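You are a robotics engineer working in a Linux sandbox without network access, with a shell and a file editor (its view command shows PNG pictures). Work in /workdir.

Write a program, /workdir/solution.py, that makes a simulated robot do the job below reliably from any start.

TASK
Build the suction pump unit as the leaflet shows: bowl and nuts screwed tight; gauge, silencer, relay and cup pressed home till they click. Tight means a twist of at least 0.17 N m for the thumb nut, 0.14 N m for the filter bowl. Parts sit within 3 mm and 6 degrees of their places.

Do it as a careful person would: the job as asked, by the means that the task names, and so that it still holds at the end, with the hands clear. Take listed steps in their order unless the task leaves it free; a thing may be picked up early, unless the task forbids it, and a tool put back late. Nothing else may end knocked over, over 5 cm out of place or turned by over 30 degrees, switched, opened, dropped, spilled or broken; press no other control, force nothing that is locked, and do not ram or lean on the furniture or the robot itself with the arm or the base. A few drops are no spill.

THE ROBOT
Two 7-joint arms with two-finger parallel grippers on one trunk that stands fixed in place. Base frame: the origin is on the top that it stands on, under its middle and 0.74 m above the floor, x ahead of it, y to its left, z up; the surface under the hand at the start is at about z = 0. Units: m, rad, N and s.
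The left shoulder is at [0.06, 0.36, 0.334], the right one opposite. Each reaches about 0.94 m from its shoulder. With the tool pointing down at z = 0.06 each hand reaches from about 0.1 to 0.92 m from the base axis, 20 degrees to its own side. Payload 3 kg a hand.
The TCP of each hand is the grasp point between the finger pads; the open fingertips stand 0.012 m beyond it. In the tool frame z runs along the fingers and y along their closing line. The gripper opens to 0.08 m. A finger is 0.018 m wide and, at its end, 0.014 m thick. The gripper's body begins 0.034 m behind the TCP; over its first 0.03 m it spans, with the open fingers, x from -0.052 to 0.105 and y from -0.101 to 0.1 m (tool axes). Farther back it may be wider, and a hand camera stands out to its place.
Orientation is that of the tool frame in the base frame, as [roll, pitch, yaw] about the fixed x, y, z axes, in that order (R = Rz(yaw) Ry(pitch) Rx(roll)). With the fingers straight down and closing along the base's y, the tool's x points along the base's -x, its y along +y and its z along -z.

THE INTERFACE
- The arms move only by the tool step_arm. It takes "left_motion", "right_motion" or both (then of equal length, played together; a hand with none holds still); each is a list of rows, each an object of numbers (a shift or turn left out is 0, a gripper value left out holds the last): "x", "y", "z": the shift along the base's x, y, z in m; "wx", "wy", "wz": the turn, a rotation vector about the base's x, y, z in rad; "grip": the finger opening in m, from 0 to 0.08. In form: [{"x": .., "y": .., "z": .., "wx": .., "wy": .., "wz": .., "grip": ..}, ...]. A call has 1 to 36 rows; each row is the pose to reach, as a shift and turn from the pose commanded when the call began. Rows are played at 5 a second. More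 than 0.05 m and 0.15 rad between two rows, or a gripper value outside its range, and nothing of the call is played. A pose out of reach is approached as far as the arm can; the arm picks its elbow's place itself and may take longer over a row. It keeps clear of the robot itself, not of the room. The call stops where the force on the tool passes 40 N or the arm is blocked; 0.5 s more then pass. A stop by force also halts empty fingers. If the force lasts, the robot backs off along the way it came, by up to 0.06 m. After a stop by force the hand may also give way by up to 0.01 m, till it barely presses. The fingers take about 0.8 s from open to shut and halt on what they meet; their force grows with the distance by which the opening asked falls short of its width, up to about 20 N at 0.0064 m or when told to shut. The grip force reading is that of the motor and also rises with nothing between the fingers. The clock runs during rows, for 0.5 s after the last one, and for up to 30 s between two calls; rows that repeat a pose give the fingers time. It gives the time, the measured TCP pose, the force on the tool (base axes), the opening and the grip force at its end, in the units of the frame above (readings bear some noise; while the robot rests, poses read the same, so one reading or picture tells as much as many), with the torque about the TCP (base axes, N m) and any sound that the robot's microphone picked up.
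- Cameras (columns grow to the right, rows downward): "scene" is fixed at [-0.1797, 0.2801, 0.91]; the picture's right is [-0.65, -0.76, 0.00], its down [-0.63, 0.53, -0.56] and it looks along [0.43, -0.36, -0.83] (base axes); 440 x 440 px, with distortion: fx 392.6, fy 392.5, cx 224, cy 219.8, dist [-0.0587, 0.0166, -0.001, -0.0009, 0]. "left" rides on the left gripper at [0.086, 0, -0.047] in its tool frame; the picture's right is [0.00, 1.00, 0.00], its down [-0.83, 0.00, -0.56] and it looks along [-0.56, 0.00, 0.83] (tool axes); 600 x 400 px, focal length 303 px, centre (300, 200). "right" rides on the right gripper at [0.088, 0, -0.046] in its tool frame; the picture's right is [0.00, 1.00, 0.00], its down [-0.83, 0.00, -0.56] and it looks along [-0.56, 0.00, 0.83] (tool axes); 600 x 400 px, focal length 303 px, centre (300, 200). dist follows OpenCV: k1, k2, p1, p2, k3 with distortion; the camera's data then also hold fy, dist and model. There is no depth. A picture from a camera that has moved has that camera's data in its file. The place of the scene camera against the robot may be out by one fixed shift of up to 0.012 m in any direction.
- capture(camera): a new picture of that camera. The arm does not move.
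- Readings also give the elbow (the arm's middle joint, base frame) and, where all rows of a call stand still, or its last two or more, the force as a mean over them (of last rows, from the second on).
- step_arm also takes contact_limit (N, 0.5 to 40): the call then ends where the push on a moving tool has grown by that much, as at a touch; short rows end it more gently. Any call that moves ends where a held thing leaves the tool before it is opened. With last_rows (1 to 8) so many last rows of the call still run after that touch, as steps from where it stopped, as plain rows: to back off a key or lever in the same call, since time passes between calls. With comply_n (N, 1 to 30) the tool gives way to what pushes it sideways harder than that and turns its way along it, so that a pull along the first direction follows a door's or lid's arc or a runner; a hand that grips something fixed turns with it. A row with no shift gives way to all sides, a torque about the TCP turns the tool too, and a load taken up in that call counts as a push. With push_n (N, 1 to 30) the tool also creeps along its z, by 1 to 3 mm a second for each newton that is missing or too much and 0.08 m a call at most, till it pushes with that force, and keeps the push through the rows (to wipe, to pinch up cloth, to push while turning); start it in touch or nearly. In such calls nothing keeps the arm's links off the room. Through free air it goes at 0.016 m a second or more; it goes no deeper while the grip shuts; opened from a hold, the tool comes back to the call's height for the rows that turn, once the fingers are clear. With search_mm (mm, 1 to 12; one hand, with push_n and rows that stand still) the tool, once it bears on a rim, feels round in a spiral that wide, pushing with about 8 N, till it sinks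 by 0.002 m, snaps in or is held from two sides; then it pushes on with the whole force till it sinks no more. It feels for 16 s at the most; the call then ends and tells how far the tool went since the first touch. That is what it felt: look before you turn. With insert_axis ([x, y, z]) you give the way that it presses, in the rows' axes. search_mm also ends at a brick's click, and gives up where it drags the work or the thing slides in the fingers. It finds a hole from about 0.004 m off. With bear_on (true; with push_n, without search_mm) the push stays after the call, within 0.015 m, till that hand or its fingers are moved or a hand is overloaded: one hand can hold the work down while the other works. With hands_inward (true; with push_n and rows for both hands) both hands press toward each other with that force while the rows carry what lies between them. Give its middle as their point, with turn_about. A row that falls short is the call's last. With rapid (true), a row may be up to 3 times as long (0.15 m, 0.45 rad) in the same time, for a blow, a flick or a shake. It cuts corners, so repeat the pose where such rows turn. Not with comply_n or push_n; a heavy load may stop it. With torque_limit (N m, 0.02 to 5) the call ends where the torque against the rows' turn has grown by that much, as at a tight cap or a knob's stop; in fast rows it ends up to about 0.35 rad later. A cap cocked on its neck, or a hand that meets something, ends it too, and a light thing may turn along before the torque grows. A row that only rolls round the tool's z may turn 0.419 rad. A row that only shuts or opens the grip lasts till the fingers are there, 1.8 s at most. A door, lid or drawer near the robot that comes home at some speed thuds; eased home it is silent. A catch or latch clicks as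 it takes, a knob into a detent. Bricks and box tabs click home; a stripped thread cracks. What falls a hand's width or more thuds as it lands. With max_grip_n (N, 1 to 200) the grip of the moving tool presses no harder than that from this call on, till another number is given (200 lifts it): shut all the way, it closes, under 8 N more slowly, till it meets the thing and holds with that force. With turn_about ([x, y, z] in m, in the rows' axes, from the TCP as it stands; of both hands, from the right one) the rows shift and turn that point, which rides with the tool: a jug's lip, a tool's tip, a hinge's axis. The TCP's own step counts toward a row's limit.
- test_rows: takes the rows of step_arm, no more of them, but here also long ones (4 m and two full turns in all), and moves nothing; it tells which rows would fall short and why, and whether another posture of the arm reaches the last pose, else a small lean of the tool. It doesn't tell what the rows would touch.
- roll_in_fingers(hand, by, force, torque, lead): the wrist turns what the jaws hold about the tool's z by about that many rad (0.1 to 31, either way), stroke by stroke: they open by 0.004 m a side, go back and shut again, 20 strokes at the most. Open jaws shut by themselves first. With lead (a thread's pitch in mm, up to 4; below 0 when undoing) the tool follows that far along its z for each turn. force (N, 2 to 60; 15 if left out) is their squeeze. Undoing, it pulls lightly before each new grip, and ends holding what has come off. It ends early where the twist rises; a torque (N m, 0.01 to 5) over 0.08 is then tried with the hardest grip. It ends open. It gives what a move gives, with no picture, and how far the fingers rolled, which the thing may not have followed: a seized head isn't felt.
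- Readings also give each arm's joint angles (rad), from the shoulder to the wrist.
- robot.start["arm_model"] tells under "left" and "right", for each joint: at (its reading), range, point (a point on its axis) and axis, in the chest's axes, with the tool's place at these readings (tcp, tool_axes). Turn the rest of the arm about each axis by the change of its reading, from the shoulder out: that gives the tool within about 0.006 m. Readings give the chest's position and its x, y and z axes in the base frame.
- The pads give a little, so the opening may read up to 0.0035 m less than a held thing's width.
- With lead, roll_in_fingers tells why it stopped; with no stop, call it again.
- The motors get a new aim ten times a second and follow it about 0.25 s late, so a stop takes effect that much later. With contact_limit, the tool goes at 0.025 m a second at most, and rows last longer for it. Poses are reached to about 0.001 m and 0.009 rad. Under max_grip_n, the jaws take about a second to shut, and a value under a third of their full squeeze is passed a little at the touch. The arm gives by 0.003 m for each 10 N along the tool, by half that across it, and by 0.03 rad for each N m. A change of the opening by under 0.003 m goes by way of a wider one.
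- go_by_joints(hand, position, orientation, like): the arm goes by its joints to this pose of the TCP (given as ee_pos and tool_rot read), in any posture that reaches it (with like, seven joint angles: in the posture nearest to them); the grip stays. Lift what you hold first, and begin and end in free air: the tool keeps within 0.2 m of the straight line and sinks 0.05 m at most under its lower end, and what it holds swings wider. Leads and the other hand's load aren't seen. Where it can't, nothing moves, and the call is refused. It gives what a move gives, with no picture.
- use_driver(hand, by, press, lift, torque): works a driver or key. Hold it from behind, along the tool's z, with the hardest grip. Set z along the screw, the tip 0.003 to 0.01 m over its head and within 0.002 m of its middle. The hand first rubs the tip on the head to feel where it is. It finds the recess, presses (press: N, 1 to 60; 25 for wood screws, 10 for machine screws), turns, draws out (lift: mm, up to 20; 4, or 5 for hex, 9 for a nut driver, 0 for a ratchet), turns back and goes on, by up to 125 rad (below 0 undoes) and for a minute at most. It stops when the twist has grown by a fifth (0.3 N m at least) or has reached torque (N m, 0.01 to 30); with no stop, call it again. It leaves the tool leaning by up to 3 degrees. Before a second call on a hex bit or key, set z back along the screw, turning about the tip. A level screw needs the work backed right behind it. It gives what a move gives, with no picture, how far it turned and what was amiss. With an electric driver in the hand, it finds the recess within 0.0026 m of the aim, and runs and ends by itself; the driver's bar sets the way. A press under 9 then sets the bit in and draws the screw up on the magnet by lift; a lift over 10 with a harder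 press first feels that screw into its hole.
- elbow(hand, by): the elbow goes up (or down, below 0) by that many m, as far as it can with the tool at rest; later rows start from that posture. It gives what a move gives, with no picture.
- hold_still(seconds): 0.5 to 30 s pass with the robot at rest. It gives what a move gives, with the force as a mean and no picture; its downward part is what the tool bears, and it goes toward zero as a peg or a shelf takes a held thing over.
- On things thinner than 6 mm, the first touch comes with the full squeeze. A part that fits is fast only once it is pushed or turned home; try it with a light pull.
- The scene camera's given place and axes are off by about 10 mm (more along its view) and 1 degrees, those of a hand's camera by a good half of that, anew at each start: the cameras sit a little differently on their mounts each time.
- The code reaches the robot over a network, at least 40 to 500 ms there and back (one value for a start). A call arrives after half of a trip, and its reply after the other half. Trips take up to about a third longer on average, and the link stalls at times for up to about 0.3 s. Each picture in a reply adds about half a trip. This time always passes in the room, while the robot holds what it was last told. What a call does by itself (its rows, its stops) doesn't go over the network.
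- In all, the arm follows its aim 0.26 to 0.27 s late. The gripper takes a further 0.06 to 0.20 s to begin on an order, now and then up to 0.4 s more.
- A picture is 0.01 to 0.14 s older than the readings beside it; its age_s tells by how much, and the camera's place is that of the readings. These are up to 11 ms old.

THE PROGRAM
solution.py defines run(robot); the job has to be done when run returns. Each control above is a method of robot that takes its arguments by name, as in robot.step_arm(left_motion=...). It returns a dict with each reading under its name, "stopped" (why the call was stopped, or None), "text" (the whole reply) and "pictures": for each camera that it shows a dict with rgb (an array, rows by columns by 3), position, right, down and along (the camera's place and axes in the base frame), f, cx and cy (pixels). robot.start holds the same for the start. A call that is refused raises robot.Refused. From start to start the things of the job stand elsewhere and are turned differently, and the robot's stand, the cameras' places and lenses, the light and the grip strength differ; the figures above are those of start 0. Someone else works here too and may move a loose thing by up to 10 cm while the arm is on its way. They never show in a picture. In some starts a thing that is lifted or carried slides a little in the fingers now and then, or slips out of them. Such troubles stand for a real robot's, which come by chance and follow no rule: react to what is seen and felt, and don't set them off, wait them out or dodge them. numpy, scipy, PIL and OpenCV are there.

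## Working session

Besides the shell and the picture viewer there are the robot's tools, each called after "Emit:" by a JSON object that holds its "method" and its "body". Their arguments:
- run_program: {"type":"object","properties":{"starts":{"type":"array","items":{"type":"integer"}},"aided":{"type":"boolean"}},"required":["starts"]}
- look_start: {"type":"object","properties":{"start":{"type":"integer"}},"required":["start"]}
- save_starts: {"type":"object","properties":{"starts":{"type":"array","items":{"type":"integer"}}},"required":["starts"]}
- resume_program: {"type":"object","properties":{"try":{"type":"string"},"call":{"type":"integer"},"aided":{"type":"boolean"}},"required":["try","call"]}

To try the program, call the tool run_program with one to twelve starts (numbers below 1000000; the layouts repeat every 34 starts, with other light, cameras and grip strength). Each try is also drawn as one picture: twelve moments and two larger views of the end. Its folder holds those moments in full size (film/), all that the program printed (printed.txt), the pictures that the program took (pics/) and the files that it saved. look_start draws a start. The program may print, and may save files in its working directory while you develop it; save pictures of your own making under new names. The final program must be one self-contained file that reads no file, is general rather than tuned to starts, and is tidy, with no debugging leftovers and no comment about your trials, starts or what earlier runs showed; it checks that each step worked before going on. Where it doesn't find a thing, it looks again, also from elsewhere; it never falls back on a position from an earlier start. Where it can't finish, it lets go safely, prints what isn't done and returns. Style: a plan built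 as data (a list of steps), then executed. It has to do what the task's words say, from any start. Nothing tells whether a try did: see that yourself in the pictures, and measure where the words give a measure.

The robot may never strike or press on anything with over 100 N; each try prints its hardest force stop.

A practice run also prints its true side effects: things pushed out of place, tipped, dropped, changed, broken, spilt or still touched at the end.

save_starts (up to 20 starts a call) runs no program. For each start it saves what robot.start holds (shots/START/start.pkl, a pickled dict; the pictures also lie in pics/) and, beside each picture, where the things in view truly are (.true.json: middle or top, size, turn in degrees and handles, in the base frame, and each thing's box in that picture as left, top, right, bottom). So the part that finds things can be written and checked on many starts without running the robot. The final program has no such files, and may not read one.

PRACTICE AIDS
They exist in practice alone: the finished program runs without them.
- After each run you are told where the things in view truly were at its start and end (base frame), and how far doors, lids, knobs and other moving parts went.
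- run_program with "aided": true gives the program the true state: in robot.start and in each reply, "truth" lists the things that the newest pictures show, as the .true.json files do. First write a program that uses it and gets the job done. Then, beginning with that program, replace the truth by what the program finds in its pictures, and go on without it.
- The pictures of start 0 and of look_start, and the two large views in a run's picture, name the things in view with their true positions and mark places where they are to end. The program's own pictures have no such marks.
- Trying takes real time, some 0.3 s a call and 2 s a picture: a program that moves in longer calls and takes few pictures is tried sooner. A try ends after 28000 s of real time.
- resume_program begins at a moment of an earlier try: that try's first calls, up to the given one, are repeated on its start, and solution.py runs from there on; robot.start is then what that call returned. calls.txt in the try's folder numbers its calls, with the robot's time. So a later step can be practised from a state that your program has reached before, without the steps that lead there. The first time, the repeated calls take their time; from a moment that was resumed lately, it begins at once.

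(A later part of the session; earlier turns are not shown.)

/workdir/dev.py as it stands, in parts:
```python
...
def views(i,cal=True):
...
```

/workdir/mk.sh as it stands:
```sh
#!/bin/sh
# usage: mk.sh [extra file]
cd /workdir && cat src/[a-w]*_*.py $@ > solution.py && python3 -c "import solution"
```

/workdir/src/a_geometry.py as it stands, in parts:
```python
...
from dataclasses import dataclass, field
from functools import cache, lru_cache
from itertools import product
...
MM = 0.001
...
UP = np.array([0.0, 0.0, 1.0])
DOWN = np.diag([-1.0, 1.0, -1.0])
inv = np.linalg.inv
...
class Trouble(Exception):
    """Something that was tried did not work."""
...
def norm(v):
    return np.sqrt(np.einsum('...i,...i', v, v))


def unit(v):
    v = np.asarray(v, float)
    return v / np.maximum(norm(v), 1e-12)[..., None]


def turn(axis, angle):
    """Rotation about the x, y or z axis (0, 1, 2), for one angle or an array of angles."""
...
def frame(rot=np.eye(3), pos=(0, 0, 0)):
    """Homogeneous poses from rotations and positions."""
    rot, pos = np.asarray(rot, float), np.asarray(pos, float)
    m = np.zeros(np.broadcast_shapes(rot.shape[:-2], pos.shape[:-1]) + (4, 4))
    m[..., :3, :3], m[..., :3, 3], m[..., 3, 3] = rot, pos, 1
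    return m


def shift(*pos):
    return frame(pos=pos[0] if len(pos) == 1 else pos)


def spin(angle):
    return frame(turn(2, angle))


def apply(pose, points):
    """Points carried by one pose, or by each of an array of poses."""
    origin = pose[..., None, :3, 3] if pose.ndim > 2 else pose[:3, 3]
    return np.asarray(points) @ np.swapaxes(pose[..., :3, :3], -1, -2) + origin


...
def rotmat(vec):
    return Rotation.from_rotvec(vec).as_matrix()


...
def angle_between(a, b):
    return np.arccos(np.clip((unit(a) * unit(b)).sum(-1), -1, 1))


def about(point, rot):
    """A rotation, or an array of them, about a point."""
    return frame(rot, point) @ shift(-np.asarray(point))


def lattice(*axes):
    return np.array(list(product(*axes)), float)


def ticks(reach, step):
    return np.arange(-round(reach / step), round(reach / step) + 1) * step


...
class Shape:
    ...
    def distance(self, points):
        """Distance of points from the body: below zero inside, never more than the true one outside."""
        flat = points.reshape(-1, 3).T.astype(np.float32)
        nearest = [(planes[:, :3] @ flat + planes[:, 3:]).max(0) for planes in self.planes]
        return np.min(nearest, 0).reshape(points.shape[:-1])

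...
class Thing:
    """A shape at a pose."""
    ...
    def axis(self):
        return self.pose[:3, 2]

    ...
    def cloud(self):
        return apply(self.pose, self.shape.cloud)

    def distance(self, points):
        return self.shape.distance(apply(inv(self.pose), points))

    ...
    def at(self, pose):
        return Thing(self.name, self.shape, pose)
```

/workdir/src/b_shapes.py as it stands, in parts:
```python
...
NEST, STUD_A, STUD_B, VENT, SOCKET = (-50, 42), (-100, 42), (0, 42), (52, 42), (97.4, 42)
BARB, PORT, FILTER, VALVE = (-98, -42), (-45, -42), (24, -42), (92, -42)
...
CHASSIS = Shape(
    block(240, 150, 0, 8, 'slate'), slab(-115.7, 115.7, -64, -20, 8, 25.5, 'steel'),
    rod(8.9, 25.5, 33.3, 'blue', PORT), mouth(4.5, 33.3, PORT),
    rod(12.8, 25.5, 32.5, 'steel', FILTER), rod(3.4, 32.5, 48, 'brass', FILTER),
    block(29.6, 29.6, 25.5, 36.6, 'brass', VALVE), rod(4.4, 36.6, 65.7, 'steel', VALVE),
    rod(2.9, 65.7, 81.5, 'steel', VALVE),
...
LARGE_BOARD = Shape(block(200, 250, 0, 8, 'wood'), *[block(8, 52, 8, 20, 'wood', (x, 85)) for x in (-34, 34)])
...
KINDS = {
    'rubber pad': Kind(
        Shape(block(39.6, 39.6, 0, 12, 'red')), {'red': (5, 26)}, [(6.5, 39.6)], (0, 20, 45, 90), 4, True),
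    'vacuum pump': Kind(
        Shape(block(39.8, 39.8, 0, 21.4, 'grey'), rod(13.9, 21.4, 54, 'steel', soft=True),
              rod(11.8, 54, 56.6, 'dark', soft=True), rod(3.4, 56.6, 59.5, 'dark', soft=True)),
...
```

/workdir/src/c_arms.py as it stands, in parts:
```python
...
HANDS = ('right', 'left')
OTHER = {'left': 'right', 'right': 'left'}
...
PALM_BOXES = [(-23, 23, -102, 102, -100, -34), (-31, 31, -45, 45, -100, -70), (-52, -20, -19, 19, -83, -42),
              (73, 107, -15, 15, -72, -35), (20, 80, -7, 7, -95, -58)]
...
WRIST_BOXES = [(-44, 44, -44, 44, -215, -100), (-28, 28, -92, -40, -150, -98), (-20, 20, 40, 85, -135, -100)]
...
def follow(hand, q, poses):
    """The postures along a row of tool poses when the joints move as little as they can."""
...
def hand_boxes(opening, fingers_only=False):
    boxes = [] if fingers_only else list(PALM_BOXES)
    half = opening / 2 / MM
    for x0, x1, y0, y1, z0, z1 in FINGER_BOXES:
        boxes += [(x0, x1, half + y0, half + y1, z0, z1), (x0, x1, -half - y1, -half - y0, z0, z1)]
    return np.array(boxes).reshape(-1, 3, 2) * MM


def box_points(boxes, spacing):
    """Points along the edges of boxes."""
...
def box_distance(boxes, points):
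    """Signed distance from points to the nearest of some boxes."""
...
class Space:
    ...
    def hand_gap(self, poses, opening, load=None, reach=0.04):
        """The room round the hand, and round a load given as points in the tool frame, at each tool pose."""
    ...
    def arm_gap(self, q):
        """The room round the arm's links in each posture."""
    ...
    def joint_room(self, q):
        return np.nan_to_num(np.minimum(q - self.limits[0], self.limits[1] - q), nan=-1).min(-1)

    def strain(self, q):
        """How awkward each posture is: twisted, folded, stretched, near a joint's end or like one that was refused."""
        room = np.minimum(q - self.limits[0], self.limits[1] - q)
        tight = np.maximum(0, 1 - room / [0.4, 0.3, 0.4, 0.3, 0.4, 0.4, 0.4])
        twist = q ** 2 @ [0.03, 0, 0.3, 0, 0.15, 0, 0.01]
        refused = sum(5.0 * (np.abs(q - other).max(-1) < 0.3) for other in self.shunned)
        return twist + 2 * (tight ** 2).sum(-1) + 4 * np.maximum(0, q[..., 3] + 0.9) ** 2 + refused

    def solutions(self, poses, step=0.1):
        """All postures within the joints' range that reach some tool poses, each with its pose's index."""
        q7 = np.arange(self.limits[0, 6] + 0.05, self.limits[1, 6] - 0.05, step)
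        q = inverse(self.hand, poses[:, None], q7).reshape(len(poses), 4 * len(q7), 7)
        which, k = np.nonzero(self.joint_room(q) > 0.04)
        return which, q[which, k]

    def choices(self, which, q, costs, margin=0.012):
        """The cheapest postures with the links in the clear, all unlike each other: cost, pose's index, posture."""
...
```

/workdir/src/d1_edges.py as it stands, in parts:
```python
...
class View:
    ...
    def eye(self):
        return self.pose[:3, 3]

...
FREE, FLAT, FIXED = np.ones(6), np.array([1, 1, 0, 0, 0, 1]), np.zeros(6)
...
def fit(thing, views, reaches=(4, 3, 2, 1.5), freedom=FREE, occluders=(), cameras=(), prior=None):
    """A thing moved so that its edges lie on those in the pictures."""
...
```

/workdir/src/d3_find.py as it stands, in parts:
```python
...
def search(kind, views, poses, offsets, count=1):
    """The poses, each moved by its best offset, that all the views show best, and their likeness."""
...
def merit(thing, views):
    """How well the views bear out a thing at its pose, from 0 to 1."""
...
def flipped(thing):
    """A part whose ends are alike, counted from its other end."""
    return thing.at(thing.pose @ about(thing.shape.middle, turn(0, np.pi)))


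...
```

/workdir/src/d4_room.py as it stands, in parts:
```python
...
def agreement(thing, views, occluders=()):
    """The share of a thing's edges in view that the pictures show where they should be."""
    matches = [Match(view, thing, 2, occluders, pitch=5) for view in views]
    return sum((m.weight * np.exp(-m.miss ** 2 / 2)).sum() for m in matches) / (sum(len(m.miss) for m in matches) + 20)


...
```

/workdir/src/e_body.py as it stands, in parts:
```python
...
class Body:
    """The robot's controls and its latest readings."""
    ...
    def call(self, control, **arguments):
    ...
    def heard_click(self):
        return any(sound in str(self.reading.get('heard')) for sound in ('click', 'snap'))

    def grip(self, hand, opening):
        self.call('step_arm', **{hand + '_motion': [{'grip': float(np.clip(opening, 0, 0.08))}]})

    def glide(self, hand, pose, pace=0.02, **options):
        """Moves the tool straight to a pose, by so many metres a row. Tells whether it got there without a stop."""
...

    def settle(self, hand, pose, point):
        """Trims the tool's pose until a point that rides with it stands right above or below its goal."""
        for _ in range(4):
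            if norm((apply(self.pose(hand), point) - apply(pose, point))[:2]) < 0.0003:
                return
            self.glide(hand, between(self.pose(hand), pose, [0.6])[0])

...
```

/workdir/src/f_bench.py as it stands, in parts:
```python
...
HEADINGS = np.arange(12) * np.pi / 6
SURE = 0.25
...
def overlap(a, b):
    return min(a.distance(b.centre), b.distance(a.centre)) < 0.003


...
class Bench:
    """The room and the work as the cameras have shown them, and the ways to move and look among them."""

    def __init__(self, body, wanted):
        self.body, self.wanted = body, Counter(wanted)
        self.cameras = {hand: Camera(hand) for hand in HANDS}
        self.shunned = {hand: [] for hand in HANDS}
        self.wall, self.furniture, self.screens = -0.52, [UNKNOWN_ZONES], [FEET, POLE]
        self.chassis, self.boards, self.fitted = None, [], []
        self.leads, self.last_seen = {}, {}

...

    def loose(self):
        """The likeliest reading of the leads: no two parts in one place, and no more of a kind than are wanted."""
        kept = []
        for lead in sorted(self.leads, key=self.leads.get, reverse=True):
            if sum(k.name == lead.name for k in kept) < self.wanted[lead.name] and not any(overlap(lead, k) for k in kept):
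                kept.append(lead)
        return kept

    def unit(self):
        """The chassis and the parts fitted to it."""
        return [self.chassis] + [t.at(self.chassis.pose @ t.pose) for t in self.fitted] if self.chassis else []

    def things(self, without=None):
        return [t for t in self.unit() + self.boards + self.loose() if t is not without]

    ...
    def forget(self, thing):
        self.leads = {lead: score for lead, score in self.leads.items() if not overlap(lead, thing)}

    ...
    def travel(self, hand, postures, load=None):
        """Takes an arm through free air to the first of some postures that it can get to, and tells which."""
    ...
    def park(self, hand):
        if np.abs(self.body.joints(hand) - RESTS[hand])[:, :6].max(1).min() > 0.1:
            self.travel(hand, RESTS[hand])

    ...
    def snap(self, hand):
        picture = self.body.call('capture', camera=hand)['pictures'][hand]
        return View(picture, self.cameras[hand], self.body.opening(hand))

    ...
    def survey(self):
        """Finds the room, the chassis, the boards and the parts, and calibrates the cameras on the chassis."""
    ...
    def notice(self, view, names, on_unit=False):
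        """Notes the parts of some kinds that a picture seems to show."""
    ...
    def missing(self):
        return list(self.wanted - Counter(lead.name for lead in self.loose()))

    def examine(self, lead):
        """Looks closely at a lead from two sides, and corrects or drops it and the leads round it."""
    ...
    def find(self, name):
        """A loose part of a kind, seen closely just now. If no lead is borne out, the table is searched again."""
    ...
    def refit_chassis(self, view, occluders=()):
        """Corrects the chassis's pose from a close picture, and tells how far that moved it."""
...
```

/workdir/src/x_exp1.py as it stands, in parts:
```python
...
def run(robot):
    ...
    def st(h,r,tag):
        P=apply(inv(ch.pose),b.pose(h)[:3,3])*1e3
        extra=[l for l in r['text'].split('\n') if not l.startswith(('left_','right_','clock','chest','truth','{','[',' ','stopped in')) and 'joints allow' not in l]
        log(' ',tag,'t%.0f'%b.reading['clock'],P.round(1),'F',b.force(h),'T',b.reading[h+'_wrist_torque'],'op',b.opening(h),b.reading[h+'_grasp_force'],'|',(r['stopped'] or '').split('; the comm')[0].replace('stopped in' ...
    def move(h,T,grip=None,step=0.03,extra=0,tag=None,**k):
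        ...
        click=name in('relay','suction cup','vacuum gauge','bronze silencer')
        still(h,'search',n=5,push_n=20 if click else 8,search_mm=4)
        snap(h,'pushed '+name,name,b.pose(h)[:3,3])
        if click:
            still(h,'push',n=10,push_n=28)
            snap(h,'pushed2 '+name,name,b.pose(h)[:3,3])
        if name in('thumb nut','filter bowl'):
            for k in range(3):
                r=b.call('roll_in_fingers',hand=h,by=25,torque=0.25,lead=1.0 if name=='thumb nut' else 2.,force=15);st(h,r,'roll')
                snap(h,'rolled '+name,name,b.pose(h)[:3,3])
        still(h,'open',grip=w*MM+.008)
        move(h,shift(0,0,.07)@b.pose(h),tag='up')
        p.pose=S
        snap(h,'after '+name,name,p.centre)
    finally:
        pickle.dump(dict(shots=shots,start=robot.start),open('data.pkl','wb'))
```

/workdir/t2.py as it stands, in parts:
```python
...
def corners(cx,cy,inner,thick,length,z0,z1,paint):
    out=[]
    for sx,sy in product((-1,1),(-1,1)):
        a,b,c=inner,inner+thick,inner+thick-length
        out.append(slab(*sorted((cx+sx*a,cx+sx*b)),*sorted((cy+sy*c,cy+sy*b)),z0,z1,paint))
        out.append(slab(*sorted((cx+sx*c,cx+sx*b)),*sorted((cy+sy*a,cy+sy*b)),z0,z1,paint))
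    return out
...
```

```bash
cd /workdir; cat > src/g_planner.py <<'E'
# ---------------------------------------------------------------- choosing grasps

CRUISE = 0.105
STANDOFF = 0.12
HANDOVER_COST = 3.0
MEETING_PLACES = np.array([(0.37, 0.0, 0.22), (0.42, 0.0, 0.29), (0.46, 0.03, 0.37)])
STROKE = 2.7


@dataclass(eq=False)
class Grasp:
    """How the tool holds a part: its pose in the part's frame, and the width between the pads."""
    shape: Shape
    pose: np.ndarray
    width: float
    cost: float = 0.0

    @property
    def slant(self):
        return angle_between(self.pose[:3, 2], -UP)

    @property
    def load(self):
        return apply(inv(self.pose), self.shape.corners)

    @cached_property
    def span(self):
        """The opening with which the fingers pass freely along the tool's axis."""
        points = apply(inv(self.pose), self.shape.cloud)
        passed = (np.abs(points[:, 0]) < 0.0105) & (points[:, 2] < 0.013)
        return 2 * np.abs(points[passed, 1]).max(initial=self.width / 2) + 0.009


@dataclass
class Approach:
    """Ways for a hand to come straight down to a grasp: tool poses, and for each the posture high above it."""
    cost: float
    hand: str
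    grasp: Grasp
    opening: float
    rise: float
    tools: list
    hovers: list


@dataclass
class Meeting:
    """A way to pass a part: the giver's posture, the taker's postures before it closes in, and the taker's grasp."""
    cost: float
    giving: np.ndarray
    taking: list
    grasp: Grasp


@cache
def grasps(kind):
    """The grasps that a kind of part allows, from above, aslant, from the side and from below."""
    found = []
    for (rank, (height, width, *phase)), slant, depth in product(enumerate(kind.holds), range(-165, 181, 15), (1, 4, 7)):
        pose = spin(np.radians(sum(phase))) @ frame(turn(1, np.radians(slant)) @ DOWN, height * MM * UP)
        grasp = Grasp(kind.shape, pose @ shift(0, 0, -depth * MM), width * MM, 0.2 * rank + 0.03 * depth)
        points, boxes = apply(inv(grasp.pose), kind.shape.cloud), hand_boxes(grasp.width + 0.002)
        if box_distance(boxes, points).min() > 0 and box_distance(boxes[:len(PALM_BOXES)], points).min() > 0.007:
            found.append(grasp)
    return found


def spins(kind, count=24):
    """The turns about its axis that leave a part looking the same."""
    count = kind.sides or count
    return spin(np.arange(count) * 2 * np.pi / count)


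def pinch(gaps, least, ample=0.008):
    """The cost of going through narrow gaps."""
    return np.where(gaps > least, 1.5 * np.maximum(0, 1 - gaps / ample) ** 2, np.inf)


def rise_from(bottom):
    return max(0.05, CRUISE - bottom)


def descent(space, grasp, tools, opening, rise, costs=0.0, turning=0.0):
    """The best approach to any of some tool poses, leaving the wrist free to turn on so far; None if there is none."""
    costs = costs + np.zeros(len(tools))
    which, q = space.solutions(tools)
    gaps = np.where(np.isin(np.arange(len(tools)), which) & np.isfinite(costs), 1.0, -1.0)
    for height, spare in ((0, 0), (rise, 0.006), (0.012, 0), (0.03, 0), (0.06, 0.002)):
        live = gaps > 0.0008
        if not live.any():
            return None
        room = space.hand_gap(shift(0, 0, height) @ tools[live], opening, reach=0.014)
        gaps[live] = np.minimum(gaps[live], room - spare)
    costs = (costs + pinch(gaps, 0.0008))[which] + 2 * (q[:, 6] + turning > space.limits[1, 6] - 0.04)
    ways = []
    for cost, k, posture in space.choices(which, q, costs)[:8]:
        line = follow(space.hand, posture, shift(np.outer([0.33, 0.67, 1], rise * UP)) @ tools[k])
        if space.joint_room(line).min() > 0.03 and space.arm_gap(line).min() > 0.012:
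            ways.append((max(cost, space.strain(line[-1]) + cost - space.strain(posture)), tools[k], line[-1]))
        if len(ways) == 4:
            break
    if not ways:
        return None
    costs, tools, hovers = zip(*sorted(ways, key=first))
    return Approach(costs[0], space.hand, grasp, opening, rise, tools, hovers)


@cache
def hand_model(opening):
    fingers, rest = hand_boxes(opening, fingers_only=True), np.reshape(PALM_BOXES + WRIST_BOXES, (-1, 3, 2)) * MM
    return np.vstack([fingers, rest]), np.vstack([box_points(fingers, 0.003), box_points(rest, 0.01)])


def hands_gap(poses, opening, other_opening):
    """The least room between a hand and the other one at some poses in its tool frame."""
    (boxes, points), (other_boxes, other_points) = hand_model(round(opening, 3)), hand_model(round(other_opening, 3))
    return min(box_distance(boxes, apply(poses, other_points)).min(),
               box_distance(other_boxes, apply(inv(poses), points)).min())


@cache
def mates(kind, held, wanted):
    """The spins of a grasp by which a second hand can take a held part, the best first, each with its cost."""
    found, backs = [], shift(np.outer([0.008, 0.016, 0.028, 0.045, 0.07], UP))
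    for pose in spins(kind, 4) @ wanted.pose:
        relative = inv(held.pose) @ pose
        if relative[2, 2] < 0.4 and (gap := hands_gap(relative[None], held.width, wanted.span)) > 0.002:
            gap = min(gap, hands_gap(relative @ inv(backs), held.width, wanted.span),
                      hands_gap(backs @ relative, held.span, wanted.width))
            if gap > 0.002:
                found.append((2 * pinch(gap, 0.002) + 0.3 * abs(relative[1, 1]), Grasp(kind.shape, pose, wanted.width)))
    return sorted(found, key=first)


class Planner:
    """Finds the best chain of grasps that takes a part to its seat: in one hand, or passed once or twice."""

    def __init__(self, bench, part, seat):
        self.bench, self.part, self.seat, self.kind = bench, part, seat, KINDS[part.name]
        self.others = bench.things(without=part)
        for name in ('space', 'picking', 'seating', 'meeting'):
            setattr(self, name, cache(getattr(self, name)))

    def space(self, hand, with_part=None):
        """A hand's surroundings, with the part where it lies, in its seat, or left out."""
        part = {'lying': [self.part], 'seated': [self.part.at(self.seat)], None: []}[with_part]
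        return self.bench.space(hand, self.others + part)

    def pick_poses(self, grasp):
        """The tool poses of a grasp on the loose part that do not lean too far, and the cost of each lean."""
        poses = [self.part.pose]
        if self.kind.flips and abs(self.part.axis[2]) < 0.5:
            poses.append(flipped(self.part).pose)
        if not self.kind.sides:
            poses = [pose @ spin(np.arctan2(pose[2, 1], pose[2, 0])) for pose in poses]
        tools = np.vstack([pose @ spins(self.kind) @ grasp.pose for pose in poses])
        lean, skew = angle_between(tools[:, :3, 2], -UP), np.abs(tools[:, 2, 1])
        fair = (lean < 0.9) & (skew < 0.55)
        return tools[fair], (lean[fair] / 0.6) ** 2 + 2 * skew[fair] ** 2

    def picking(self, hand, grasp):
        tools, costs = self.pick_poses(grasp)
        ways = []
        for opening, extra in ((grasp.span + 0.008, 0), (grasp.span - 0.001, 0.1)):
            way = descent(self.space(hand, 'lying'), grasp, tools, min(opening, 0.08), rise_from(self.part.bottom), costs + extra)
            ways += [way] * (way is not None)
            if way and way.cost < costs.min() + 0.9:
                break
        return min(ways, key=lambda way: way.cost, default=None)

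    def seating(self, hand, grasp):
        tools = self.seat @ spins(self.kind) @ grasp.pose
        shut = self.space(hand).hand_gap(tools, grasp.width, reach=0.002)
        costs = np.where(shut > 0.0008, (grasp.slant / 0.52) ** 2, np.inf)
        return descent(self.space(hand, 'seated'), grasp, tools, grasp.span - 0.002, rise_from(self.seat[2, 3]), costs)

    def meeting(self, giver, held, wanted):
        taker, side = OTHER[giver], 1 if giver == 'right' else -1
        for price, grasp in mates(self.kind, held, wanted)[:2]:
            relative = inv(held.pose) @ grasp.pose
            across = unit(UP - relative[:3, 2])
            ahead = unit(np.cross(across, np.cross(UP + relative[:3, 2] + [1e-3, 0, 0], across)))
            level = np.diag([-side, side, -1]) @ np.array([np.cross(across, ahead), across, ahead])
            place, yaw, roll, pitch = lattice(range(len(MEETING_PLACES)), (0, 0.45, -0.45), (0, 0.4, -0.4), HEADINGS).T
            givers = frame(turn(2, yaw) @ turn(0, roll) @ turn(1, pitch) @ level, MEETING_PLACES[place.astype(int)])
            fair = np.flatnonzero(np.maximum(givers[:, 2, 2], (givers @ relative)[:, 2, 2]) < 0.2)
            costs = 0.2 * place[fair]
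            for hand, tools in ((giver, givers[fair]), (taker, givers[fair] @ relative @ shift(0, 0, -STANDOFF))):
                which, q = self.space(hand).solutions(tools, 0.35)
                least = np.full(len(fair), np.inf)
                np.minimum.at(least, which, self.space(hand).strain(q))
                costs += least
            for k in np.argsort(costs)[:12]:
                if postures := self.meeting_postures(giver, held, givers[fair[k]], givers[fair[k]] @ relative):
                    return Meeting(price + costs[k] / 2, *postures, grasp)
        return None

    def meeting_postures(self, giver, held, giving, taking):
        """Postures from which the giver can draw back and the taker can close in, or None."""
        postures = [None]
        for hand, start, way in ((giver, giving, -STANDOFF), (OTHER[giver], taking @ shift(0, 0, -STANDOFF), STANDOFF)):
            space = self.bench.space(hand, self.others, postures[0], transit=True)
            alone = self.bench.space(hand, self.others, transit=True)
            line = start @ shift(np.outer([0, 0.33, 0.67, 1], way * UP))
            if space.hand_gap(line[:1], 0.06)[0] < 0.015 or alone.hand_gap(line, 0.06, held.load).min() < 0.015:
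                return None
            lines = [follow(hand, q, line) for _, _, q in space.choices(*space.solutions(line[:1]), 0, 0.025)[:4]]
            postures = [q[0] for q in lines if alone.joint_room(q).min() > 0.05 and alone.arm_gap(q).min() > 0.015]
            if not postures:
                return None
            if hand == giver:
                offered = postures[0]
        return offered, postures

    def chains(self, held):
        """Each hand that may begin, with the grasps that follow one another and the least that they cost."""
        every = grasps(self.kind)
        upright = [g for g in every if g.slant < 0.3]
        sideways = [g for g in every if round(np.degrees(g.slant)) in (90, 135, 180)]
        tails = [()] + [(g,) for g in upright] + [(a, b) for a in sideways for b in upright if b.slant < 0.1]
        prices = [sum(g.cost + HANDOVER_COST for g in tail) + sum((g.slant / 0.52) ** 2 for g in tail[-1:]) for tail in tails]
        if held:
            starts = [(0, held.hand, held.grasp)]
        else:
            starts = [(g.cost + costs.min(), hand, g) for g in every if len(costs := self.pick_poses(g)[1]) for hand in HANDS]
        return sorted(((cost + (price if tail else (slant / 0.52) ** 2), hand, (grasp, *tail))
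                       for cost, hand, grasp in starts for slant in [grasp.slant]
                       for price, tail in zip(prices, tails) if tail or slant < 0.85), key=first)

    def best(self, held=None):
        """The moves of the cheapest chain: a pick unless the part is held, the meetings, and the seating."""
        best, least = None, np.inf
        for bound, hand, chain in self.chains(held):
            if bound + 1.0 >= least:
                break
            hands = [hand, OTHER[hand], hand][:len(chain)]
            passes = list(zip(hands, chain, chain[1:]))
            if not (last := self.seating(hands[-1], chain[-1])) or not (held or self.picking(hand, chain[0])):
                continue
            moves = [] if held else [self.picking(hand, chain[0])]
            cost = sum(m.cost for m in moves + [last]) + sum(g.cost for g in chain) + HANDOVER_COST * len(passes)
            if cost + 0.5 >= least or not all(mates(self.kind, a, b) for _, a, b in passes):
                continue
            if cost + sum(mates(self.kind, a, b)[0][0] + 0.8 for _, a, b in passes) < least:
                meetings = [self.meeting(*one) for one in passes]
                if all(meetings) and (cost := cost + sum(m.cost for m in meetings)) < least:
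                    best, least = moves + meetings + [last], cost
        if best is None:
            raise Trouble(f'there is no way to bring the {self.part.name} to its place')
        return best

    def from_above(self, opening, turning=0.0, grasp=None):
        """The best approach from straight above to the seated part, with room to turn it by so much if asked."""
        ways = []
        upright = [grasp] if grasp else [g for g in grasps(self.kind) if g.slant < 0.1 and g.cost < 0.25]
        for hand, grasp in product(HANDS, upright):
            space, tools = self.space(hand, None), self.seat @ spin(np.arange(24) * np.pi / 12) @ grasp.pose
            gaps = space.hand_gap(tools, opening, reach=0.01)
            swept = np.min([np.roll(gaps, k) for k in range(int(np.ceil(turning / (np.pi / 12))) + 1)], 0)
            costs = grasp.cost + 2 * pinch(swept, 0.0003) + 0.5 * (gaps.min() < 0.001)
            ways.append(descent(space, grasp, tools, opening, rise_from(self.seat[2, 3]), costs, turning))
        if not any(ways):
            raise Trouble(f'no hand can get at the {self.part.name} from above')
        return min(filter(None, ways), key=lambda way: way.cost)


E
cat > src/h_skills.py <<'E'
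# ---------------------------------------------------------------- handling the parts

ATTEMPTS = 8
HOPS = [np.zeros(3)] * 2 + [radius * np.array([np.cos(a), np.sin(a), 0]) for radius, count in ((0.0009, 4), (0.0017, 6))
                            for a in np.arange(count) * 2 * np.pi / count + 1000 * radius]
GRIP_SPREAD = np.array([0.001, 0.0002, 0.001, 0.015, 0.03, 0.02])


@dataclass
class Step:
    """A part that goes to a site of the chassis, and how it is made fast there.

    The heights are those of its underside, in millimetres: where it enters, where it comes to rest, and at home.
    """
    part: str
    site: tuple
    entry: float
    rest: float
    home: float
    finish: str = 'leave'
    pitch: float = 0.0
    torque: float = 0.0

    def seat(self, height):
        return shift(np.array([*self.site, height]) * MM)


@dataclass
class Hold:
    """A part in a hand."""
    hand: str
    name: str
    grasp: Grasp


class Fitter:
    """Carries out the steps, checks each, and tries again where one did not work."""

    def __init__(self, robot, parts):
        self.body = Body(robot)
        self.bench = Bench(self.body, parts)
        self.placed, self.doubted, self.clicked = None, None, False

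    def carry_out(self, step):
        self.placed, self.clicked = None, False
        for attempt in range(ATTEMPTS):
            try:
                if self.placed is None:
                    self.bring(step)
                return getattr(self, step.finish)(step)
            except Trouble as trouble:
                self.recover(trouble)
                if attempt == ATTEMPTS - 1:
                    raise

    def bring(self, step):
        """Gets a part from wherever it is on to its site, planning afresh after every move."""
        bench = self.bench
        for _ in range(8):
            part = self.held_part() if bench.held else bench.find(step.part)
            try:
                move = Planner(bench, part, bench.chassis.pose @ step.seat(step.rest)).best(bench.held)[0]
            except Trouble:
                self.set_down()
                raise
            if not bench.held:
                self.pick(part, move)
            elif isinstance(move, Meeting):
                self.hand_over(move)
            elif self.insert(step, move):
                return
        self.set_down()
        raise Trouble(f'the {step.part} keeps shifting in the fingers')

    def recover(self, trouble):
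        """Takes both hands back into free air, opening one that holds nothing that it should."""
        body, held = self.body, self.bench.held
        for hand in sorted(HANDS, key=lambda h: bool(held and held.hand == h)):
            if not (held and held.hand == hand) and body.reading[hand + '_grasp_force'] > 5:
                body.grip(hand, body.opening(hand) + 0.012)
            pose = body.pose(hand)
            if norm((pose - body.pose(OTHER[hand]))[:3, 3]) < 0.1:
                body.glide(hand, pose @ shift(0, 0, -STANDOFF), contact_limit=15)
            elif pose[2, 3] < CRUISE:
                body.glide(hand, shift(0, 0, CRUISE + 0.03 - pose[2, 3]) @ pose, contact_limit=15)

    # ---- the part in the hand

    def held_part(self):
        held = self.bench.held
        return Thing(held.name, held.grasp.shape, self.body.pose(held.hand) @ inv(held.grasp.pose))

    def close_on(self, hand, part, grasp):
        """Shuts a hand on a part and checks its width. The pads centre it; along them it stays where it was."""
        self.body.grip(hand, 0)
        if not -0.0048 < self.body.opening(hand) - grasp.width < 0.003:
            self.body.grip(hand, grasp.span + 0.004)
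            raise Trouble(f'the fingers missed the {part.name}')
        miss = apply(inv(self.body.pose(hand)), (part.pose @ grasp.pose)[:3, 3])
        return Hold(hand, part.name, Grasp(grasp.shape, grasp.pose @ shift(-miss * [1, 0, 1]), grasp.width))

    def feel(self):
        """Checks that the part is still between the pads as it was."""
        held, opening = self.bench.held, self.body.opening(self.bench.held.hand)
        if opening < 0.002:
            self.bench.last_seen[held.name] = self.held_part().centre * [1, 1, 0]
            self.bench.held = None
            self.body.grip(held.hand, 0.06)
            raise Trouble(f'the {held.name} slipped out of the fingers')
        if abs(opening - held.grasp.width + 0.001) > 0.0045:
            self.set_down()
            raise Trouble(f'the {held.name} turned in the fingers')

    def regard(self, views):
        """Measures afresh how the part sits between the pads, and tells how far it had slid."""
        held, belief = self.bench.held, self.held_part()
        tool, fingers = self.body.pose(held.hand), [view.fingers for view in views]
        ray = unit(belief.centre - views[0].eye)
        depth, angle = lattice(ticks(0.012, 0.002), ticks(0.65, 0.05)).T
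        poses = shift(np.outer(depth, ray)) @ about(tool[:3, 3], rotmat(np.outer(angle, tool[:3, 1]))) @ belief.pose
        offsets = np.outer(ticks(0.012, 0.0004), np.cross(ray, tool[:3, 1]))
        options = []
        for slack, pose in [(1, belief.pose)] + [(3, p) for p in search(KINDS[held.name], views, poses, offsets, 3)[0]]:
            prior = pose, GRIP_SPREAD * [slack, 1, slack, 1, slack, 1], tool[:3, :3]
            part = fit(belief.at(pose), views, (5, 4, 3, 2, 1.5), FREE, fingers, prior=prior)
            options.append((agreement(part, views, fingers) * (1.15 if slack == 1 else 1), part))
        part = max(options, key=first)[1]
        held.grasp = Grasp(part.shape, inv(part.pose) @ tool, held.grasp.width)
        return norm(part.cloud() - belief.cloud()).max()

    # ---- picking, passing and putting down

    def hover(self, approach):
        """Brings a hand high above one of the tool poses of an approach, and tells which pose that is."""
        held = self.bench.held
        self.bench.park(OTHER[approach.hand])
        if not held:
            self.body.grip(approach.hand, approach.opening)
        return approach.tools[self.bench.travel(approach.hand, approach.hovers, held.grasp.load if held else None)]

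    def come_down(self, hand, tool):
        self.body.glide(hand, shift(0, 0, 0.025) @ tool, contact_limit=5)
        if self.body.pose(hand)[2, 3] < tool[2, 3] + 0.028:
            self.body.glide(hand, tool, 0.003, contact_limit=4)
        if norm((self.body.pose(hand) - tool)[:3, 3]) > 0.004:
            raise Trouble('the hand met something on its way down')

    def go_up(self, hand, rise):
        self.body.glide(hand, shift(0, 0, rise) @ self.body.pose(hand), contact_limit=12)

    def pick(self, part, approach):
        bench, hand = self.bench, approach.hand
        tool, view = self.hover(approach), bench.snap(hand)
        lying = part.pose, [0.003, 0.003, 0.0005, 0.02, 0.02, 0.05], np.eye(3)
        seen = fit(part, [view], occluders=bench.things(without=part), prior=lying)
        if merit(seen, [view]) > 0.2 and norm(seen.centre - part.centre) < 0.004:
            tool = shift(seen.centre - part.centre) @ tool
        elif self.doubted is None or norm(self.doubted - part.centre) > 0.003:
            self.doubted = part.centre
            bench.leads[part] = SURE
            bench.notice(view, [part.name])
            raise Trouble(f'the {part.name} is no longer where it was')
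        self.come_down(hand, tool)
        bench.held = self.close_on(hand, part.at(tool @ inv(approach.grasp.pose)), approach.grasp)
        bench.forget(part)
        self.go_up(hand, approach.rise)
        self.feel()

    def hand_over(self, meeting):
        bench, body, held = self.bench, self.body, self.bench.held
        giver, taker, grasp = held.hand, OTHER[held.hand], meeting.grasp
        bench.park(taker)
        body.grip(taker, grasp.span)
        bench.travel(giver, [meeting.giving], held.grasp.load)
        self.feel()
        bench.travel(taker, meeting.taking)
        body.glide(taker, self.held_part().pose @ grasp.pose @ shift(0, 0, -0.06), contact_limit=6)
        self.feel()
        self.regard([bench.snap(giver), bench.snap(taker)])
        tool = self.held_part().pose @ grasp.pose
        if hands_gap((inv(held.grasp.pose) @ grasp.pose)[None], held.grasp.width, grasp.span) < 0.001:
            raise Trouble(f'the {held.name} slid too far for the other hand to take it')
        body.glide(taker, tool @ shift(0, 0, -0.028), contact_limit=5)
        body.settle(taker, tool @ shift(0, 0, -0.028), np.zeros(3), tool[:3, 2])
        body.glide(taker, body.pose(taker) @ shift(0, 0, 0.028), 0.003, contact_limit=5)
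        if norm((body.pose(taker) - tool)[:3, 3]) > 0.004:
            raise Trouble('the hands met each other')
        bench.held = self.close_on(taker, self.held_part(), grasp)
        body.grip(giver, held.grasp.span)
        body.glide(giver, body.pose(giver) @ shift(0, 0, -STANDOFF), contact_limit=10)
        bench.park(giver)
        self.feel()

    def set_down(self):
        """Lays a held part on a free spot of the bench, from where it can be picked up anew."""
        bench, body, held = self.bench, self.body, self.bench.held
        if not held:
            return
        spots = lattice(np.arange(0.18, 0.48, 0.03), np.arange(bench.wall + 0.15, 0.2, 0.03), [0.03])
        room = np.min([t.distance(spots) for t in bench.screens + bench.unit() + bench.loose()], 0)
        spots = spots[np.argsort(-np.minimum(room, 0.1) + 0.05 * norm(spots - body.pose(held.hand)[:3, 3]))[:12]]
        rot = held.grasp.pose[:3, :3] if held.grasp.slant < 0.35 else DOWN
        reach = -(np.vstack([held.grasp.load, box_points(hand_boxes(0.05), 1)]) @ rot[2]).min()
        tools = frame(turn(2, HEADINGS)[:, None] @ rot, spots * [1, 1, 0] + (reach + 0.012) * UP).reshape(-1, 4, 4)
        approach = descent(bench.space(held.hand, bench.things()), held.grasp, tools, held.grasp.span, CRUISE)
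        if approach is None:
            raise Trouble(f'there is no room to put the {held.name} down')
        tool = self.hover(approach)
        if body.glide(held.hand, shift(0, 0, 0.015) @ tool, contact_limit=3):
            body.glide(held.hand, shift(0, 0, -0.013) @ tool, 0.0015, contact_limit=3)
        body.grip(held.hand, held.grasp.span + 0.004)
        bench.leads[self.held_part()], bench.held = 1.0, None
        self.go_up(held.hand, CRUISE)

    # ---- fitting

    def insert(self, step, approach):
        """Lowers the held part on to its site, feeling round if it lands on a rim. False if it needs a new plan."""
        bench, body, hand = self.bench, self.body, approach.hand
        seat = inv(bench.chassis.pose) @ self.hover(approach) @ inv(approach.grasp.pose)
        depth = (step.entry - step.rest) * MM
        for hop in HOPS:
            self.feel()
            view = bench.snap(hand)
            if max(self.regard([view]), bench.refit_chassis(view, [self.held_part()])) > 0.003:
                self.go_up(hand, max(0.0, CRUISE - self.held_part().bottom))
                return False
            above = shift(hop + (depth + 0.004) * UP) @ bench.chassis.pose @ seat @ bench.held.grasp.pose
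            if body.glide(hand, above, contact_limit=5):
                body.settle(hand, above, inv(bench.held.grasp.pose)[:3, 3], UP)
                if body.glide(hand, shift(0, 0, -0.008) @ body.pose(hand), 0.001, contact_limit=3):
                    body.glide(hand, shift(0, 0, 0.001 - depth) @ body.pose(hand), 0.0015, contact_limit=4)
            self.clicked = body.heard_click()
            if self.clicked or self.held_part().pose[2, 3] < step.rest * MM + min(0.004, depth / 2):
                break
            self.go_up(hand, max(0.003, above[2, 3] + 0.004 - body.pose(hand)[2, 3]))
        else:
            self.go_up(hand, CRUISE - self.held_part().bottom)
            self.set_down()
            raise Trouble(f'the {step.part} would not go on')
        if step.finish == 'press' and not self.clicked:
            body.glide(hand, shift(0, 0, (step.home - step.rest) * MM - 0.005) @ body.pose(hand), 0.001, contact_limit=14)
            self.clicked = body.heard_click()
        body.grip(hand, approach.opening)
        self.placed, bench.held = Thing(step.part, approach.grasp.shape, seat), None
        bench.fitted.append(self.placed)
        self.go_up(hand, approach.rise)
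        self.measure(step, hand)
        return True

    def measure(self, step, hand):
        """Looks at the part on its site and notes its height. If it does not sit there, it counts as loose again."""
        bench, view, placed = self.bench, self.bench.snap(hand), self.placed
        bench.refit_chassis(view)
        site, others = bench.chassis.pose @ placed.pose, bench.unit()[:-1]
        heights = np.arange(step.home - 3, step.entry + 2) * MM - site[2, 3]
        pose = search(KINDS[step.part], [view], shift(np.outer(heights, UP)) @ site, np.zeros((1, 3)))[0][0]
        sitting = pose, [0.001, 0.001, 0.005, 0.05, 0.05, 0.05], np.eye(3)
        part = fit(placed.at(pose), [view], (3, 2, 1.5), FREE, others, prior=sitting)

        def sits(thing):
            offset = thing.pose[:3, 3] - site[:3, 3]
            return (norm(offset[:2]) < 0.0027 and angle_between(thing.axis, UP) < 0.09
                    and step.home - 3 < thing.pose[2, 3] / MM < step.rest + 2.7)

        if merit(part, [view]) < SURE or not sits(part):
            bench.fitted.remove(placed)
            bench.leads[part], self.placed = 1.0, None
            studied = bench.examine(part)
            if not studied or not sits(part := studied[0]):
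                raise Trouble(f'the {step.part} does not sit on its site')
            bench.forget(part)
            bench.fitted.append(placed)
        placed.pose[2, 3], self.placed = part.pose[2, 3], placed

    def leave(self, step):
        """A part that only lies in its place needs nothing more."""

    def press(self, step):
        """Presses a part home with the shut fingertips, unless it has clicked home already."""
        bench, body, shape = self.bench, self.body, self.placed.shape
        if not self.clicked:
            grasp = Grasp(shape, frame(DOWN, (shape.corners[:, 2].max() + 0.012) * UP), 0.0)
            approach = Planner(bench, self.placed, bench.chassis.pose @ step.seat(step.home)).from_above(0.002, 0, grasp)
            tool = self.hover(approach)
            body.glide(approach.hand, shift(0, 0, self.placed.pose[2, 3] - step.home * MM + 0.005) @ tool, contact_limit=5)
            body.glide(approach.hand, shift(0, 0, -0.012) @ tool, 0.001, contact_limit=30)
            self.clicked = body.heard_click()
            self.go_up(approach.hand, approach.rise)
            body.grip(approach.hand, 0.06)
            self.measure(step, approach.hand)
        if self.placed.pose[2, 3] / MM > step.home + (2.7 if self.clicked else 1.0):
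            self.clicked = False
            raise Trouble(f'the {step.part} has not clicked home')

    def screw(self, step):
        """Rolls a nut or the bowl down its thread until the twist shows that it is tight."""
        bench, body, width = self.bench, self.body, KINDS[step.part].holds[0][1] * MM
        planner = Planner(bench, self.placed, bench.chassis.pose @ step.seat(step.home))
        planner.others = bench.things()[:len(bench.fitted)] + bench.boards + bench.loose()
        approach = planner.from_above(width + 0.012, STROKE)
        hand, tool = approach.hand, self.hover(approach)
        self.come_down(hand, shift(0, 0, self.placed.pose[2, 3] - step.home * MM) @ tool)
        for _ in range(6):
            reply = body.call('roll_in_fingers', hand=hand, by=30, force=15, torque=step.torque, lead=step.pitch)
            if reply['stopped']:
                break
        self.go_up(hand, approach.rise)
        self.measure(step, hand)
        if 'rose to the torque' not in str(reply['stopped']) or self.placed.pose[2, 3] / MM > step.home + 2:
            raise Trouble(f'the {step.part} is not tight')


E
cat > src/i_plan.py <<'E'
# ---------------------------------------------------------------- the job

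PLAN = [
    Step('rubber pad', NEST, entry=27, rest=8.5, home=8.5),
    Step('vacuum pump', NEST, entry=27, rest=20.5, home=20.5),
    Step('clamp plate', NEST, entry=77, rest=42.3, home=42.3),
    Step('thumb nut', STUD_A, entry=63.3, rest=53.4, home=47.3, finish='screw', pitch=1, torque=0.25),
    Step('thumb nut', STUD_B, entry=63.3, rest=53.4, home=47.3, finish='screw', pitch=1, torque=0.25),
    Step('valve coil', VALVE, entry=81.5, rest=36.6, home=36.6),
    Step('filter element', FILTER, entry=48, rest=32.5, home=32.5),
    Step('thumb nut', VALVE, entry=81.5, rest=72.5, home=66.6, finish='screw', pitch=1, torque=0.25),
    Step('filter bowl', FILTER, entry=62.5, rest=31.3, home=25.4, finish='screw', pitch=2, torque=0.22),
    Step('bronze silencer', VENT, entry=31.6, rest=19, home=15.5, finish='press'),
    Step('vacuum gauge', PORT, entry=33.3, rest=20.5, home=17, finish='press'),
    Step('suction cup', BARB, entry=42, rest=36, home=33.2, finish='press'),
    Step('relay', SOCKET, entry=24.2, rest=17, home=14, finish='press')]


def run(robot):
    fitter, left = Fitter(robot, [step.part for step in PLAN]), list(PLAN)
    try:
        fitter.bench.survey()
        while left:
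            fitter.carry_out(left[0])
            left.pop(0)
    except Trouble as trouble:
        print(f'Stopped: {trouble}. Not done: ' + ', '.join(step.part for step in left))
    for tidy in (fitter.set_down, partial(fitter.bench.park, 'left'), partial(fitter.bench.park, 'right')):
        try:
            tidy()
        except Trouble as trouble:
            print(f'While clearing the hands: {trouble}.')
    if not left:
        print('The pump unit is built.')
E
python3 - <<'E'
def sub(f,a,b,n=1):
    s=open(f).read();assert a in s,(f,a);open(f,'w').write(s.replace(a,b,n))
sub('src/a_geometry.py','from functools import cache, lru_cache','from functools import cache, cached_property, lru_cache, partial')
f='src/e_body.py'
sub(f,'''    def settle(self, hand, pose, point):
        """Trims the tool's pose until a point that rides with it stands right above or below its goal."""
        for _ in range(4):
            if norm((apply(self.pose(hand), point) - apply(pose, point))[:2]) < 0.0003:''','''    def settle(self, hand, pose, point, axis):
        """Trims the tool's pose until a point that rides with it is in line with its goal along an axis."""
        for _ in range(4):
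            if norm(np.cross(apply(self.pose(hand), point) - apply(pose, point), axis)) < 0.0003:''')
f='src/f_bench.py'
sub(f,"""    def __init__(self, body, wanted):
        self.body, self.wanted = body, Counter(wanted)""","""    def __init__(self, body, kit):
        self.body, self.kit, self.held = body, Counter(kit), None""")
sub(f,'''    def loose(self):
        """The likeliest reading of the leads: no two parts in one place, and no more of a kind than are wanted."""
        kept = []
        for lead in sorted(self.leads, key=self.leads.get, reverse=True):
            if sum(k.name == lead.name for k in kept) < self.wanted[lead.name] and not any(overlap(lead, k) for k in kept):
                kept.append(lead)
''','''    def unfitted(self):
        """How many parts of each kind must be lying about."""
        return self.kit - Counter(part.name for part in self.fitted + [self.held] if part)

    def loose(self):
        """The likeliest reading of the leads: no two parts in one place, and no more of a kind than there are."""
        kept, left = [], self.unfitted()
        for lead in sorted(self.leads, key=self.leads.get, reverse=True):
            if left[lead.name] and not any(overlap(lead, other) for other in kept):
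                kept.append(lead)
                left[lead.name] -= 1
''')
sub(f,"list(self.wanted - Counter","list(self.unfitted() - Counter")
sub(f,"""    def unit(self):""","""    def assembly(self):""")
s=open(f).read().replace('self.unit()','self.assembly()').replace('in_unit','in_assembly').replace('on_unit','on_chassis');open(f,'w').write(s)
f='src/h_skills.py';s=open(f).read().replace('bench.unit()','bench.assembly()');open(f,'w').write(s)
sub(f,"""        planner.others = bench.things()[:len(bench.fitted)] + bench.boards + bench.loose()
""","")
sub('src/g_planner.py',"self.others = bench.things(without=part)","self.others = bench.things(without=part)")
sub('src/f_bench.py','''    def assembly(self):
        """The chassis and the parts fitted to it."""
        return [self.chassis] + [t.at(self.chassis.pose @ t.pose) for t in self.fitted] if self.chassis else []

    def things(self, without=None):
        return [t for t in self.assembly() + self.boards + self.loose() if t is not without]''','''    def assembly(self, without=None):
        """The chassis and the parts fitted to it, whose poses are kept in its frame."""
        parts = [t.at(self.chassis.pose @ t.pose) for t in self.fitted if t is not without]
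        return [self.chassis] + parts if self.chassis else []

    def things(self, without=None):
        return self.assembly(without) + [t for t in self.boards + self.loose() if t is not without]''')
sub(f,"bench.assembly()[:-1]","bench.assembly(without=placed)")
E
./mk.sh; cat > t21.py <<'E'
from dev import *
P=load('data/poses.pkl');print(type(P),list(P.items())[0] if isinstance(P,dict) else P[0])
for k,v in KINDS.items(): print(k,len(grasps(v)),len(v.shape.cloud))
print(len(CHASSIS.cloud),len(LARGE_BOARD.cloud))
E
python3 t21.py | cut -c1-600
```

```text
<class 'dict'> ('rubber pad', [(0, 0, array([[-0.87 , -0.494,  0.   ,  0.022],
       [ 0.494, -0.87 , -0.   ,  0.151],
       [ 0.   , -0.   ,  1.   ,  0.   ],
       [ 0.   ,  0.   ,  0.   ,  1.   ]]), [33, 34], 0, np.False_), (1, 0, array([[ 0.12 , -0.993,  0.   ,  0.394],
       [ 0.993,  0.12 , -0.   ,  0.218],
       [ 0.   ,  0.   ,  1.   ,  0.   ],
       [ 0.   ,  0.   ,  0.   ,  1.   ]]), [33, 34], 0, np.False_), (3, 0, array([[-0.815, -0.579, -0.   ,  0.12 ],
       [ 0.579, -0.815,  0.   , -0.18 ],
       [-0.   ,  0.   ,  1.   ,  0.   ],
       [ 0.   ,  0.   ,  0.   ,  1.   ]]), [13, 14], 0, np.False_), (5, 0, array([[-0.548,  0.8  , -0.244,  0.214],
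       [-0.827, -0.563,  0.01 , -0.01 ],
       [-0.13 ,  0.208,  0.97 ,  0.006],
       [ 0.   ,  0.   ,  0.   ,  1.   ]]), [33, 34], 14, False), (11, 0, array([[-0.939,  0.343,  0.   ,  0.076],
       [-0.343, -0.939,  0.   ,  0.15 ],
       [ 0.   ,  0.   ,  1.   ,  0.   ],
       [ 0.   ,  0.   ,  0.   ,  1.   ]]), [33, 34], 0, np.False_), (14, 0, array([[-0.13 , -0.992, -0.004,  0.456],
       [ 0.955, -0.126,  0.27 ,  0.087],
       [-0.268,  0.031,  0.963,  0.006],
       [ 0.   ,  0.   ,  0.   ,  1.   ]]), [39, 40], 16, False), (15, 0, array([[ 0.428, -0.904, -0.   ,  0.227],
       [ 0.904,  0.428,  0.   , -0.292],
       [-0.   , -0.   ,  1.   ,  0.008],
       [ 0.   ,  0.   ,  0.   ,  1.   ]]), [14, 15], 0, np.False_), (21, 0, array([[ 0.44 , -0.898, -0.   ,  0.098],
       [ 0.898,  0.44 ,  0.   , -0.196],
       [-0.   , -0.   ,  1.   ,  0.   ],
       [ 0.   ,  0.   ,  0.   ,  1.   ]]), [14, 15], 0, np.False_), (26, 0, array([[-0.62 ,  0.784,  0.   ,  0.139],
       [-0.784, -0.62 , -0.   , -0.076],
       [-0.   , -0.   ,  1.   ,  0.   ],
       [ 0.   ,  0.   ,  0.   ,  1.   ]]), [13, 14], 0, np.False_), (28, 0, array([[-0.348, -0.938,  0.   ,  0.258],
       [ 0.938, -0.348, -0.   , -0.062],
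       [ 0.   ,  0.   ,  1.   ,  0.008],
       [ 0.   ,  0.   ,  0.   ,  1.   ]]), [14, 15], 0, np.False_), (30, 0, array([[ 0.526, -0.85 , -0.022,  0.418],
       [ 0.834,  0.511,  0.207,  0.198],
       [-0.164, -0.127,  0.978,  0.006],
       [ 0.   ,  0.   ,  0.   ,  1.   ]]), [35, 36], 12, False)])
rubber pad 72 412
vacuum pump 172 1222
clamp plate 34 1272
thumb nut 72 454
valve coil 214 534
filter element 216 376
filter bowl 158 1228
vacuum gauge 99 1100
bronze silencer 267 544
relay 208 348
suction cup 104 740
10885 7574
```

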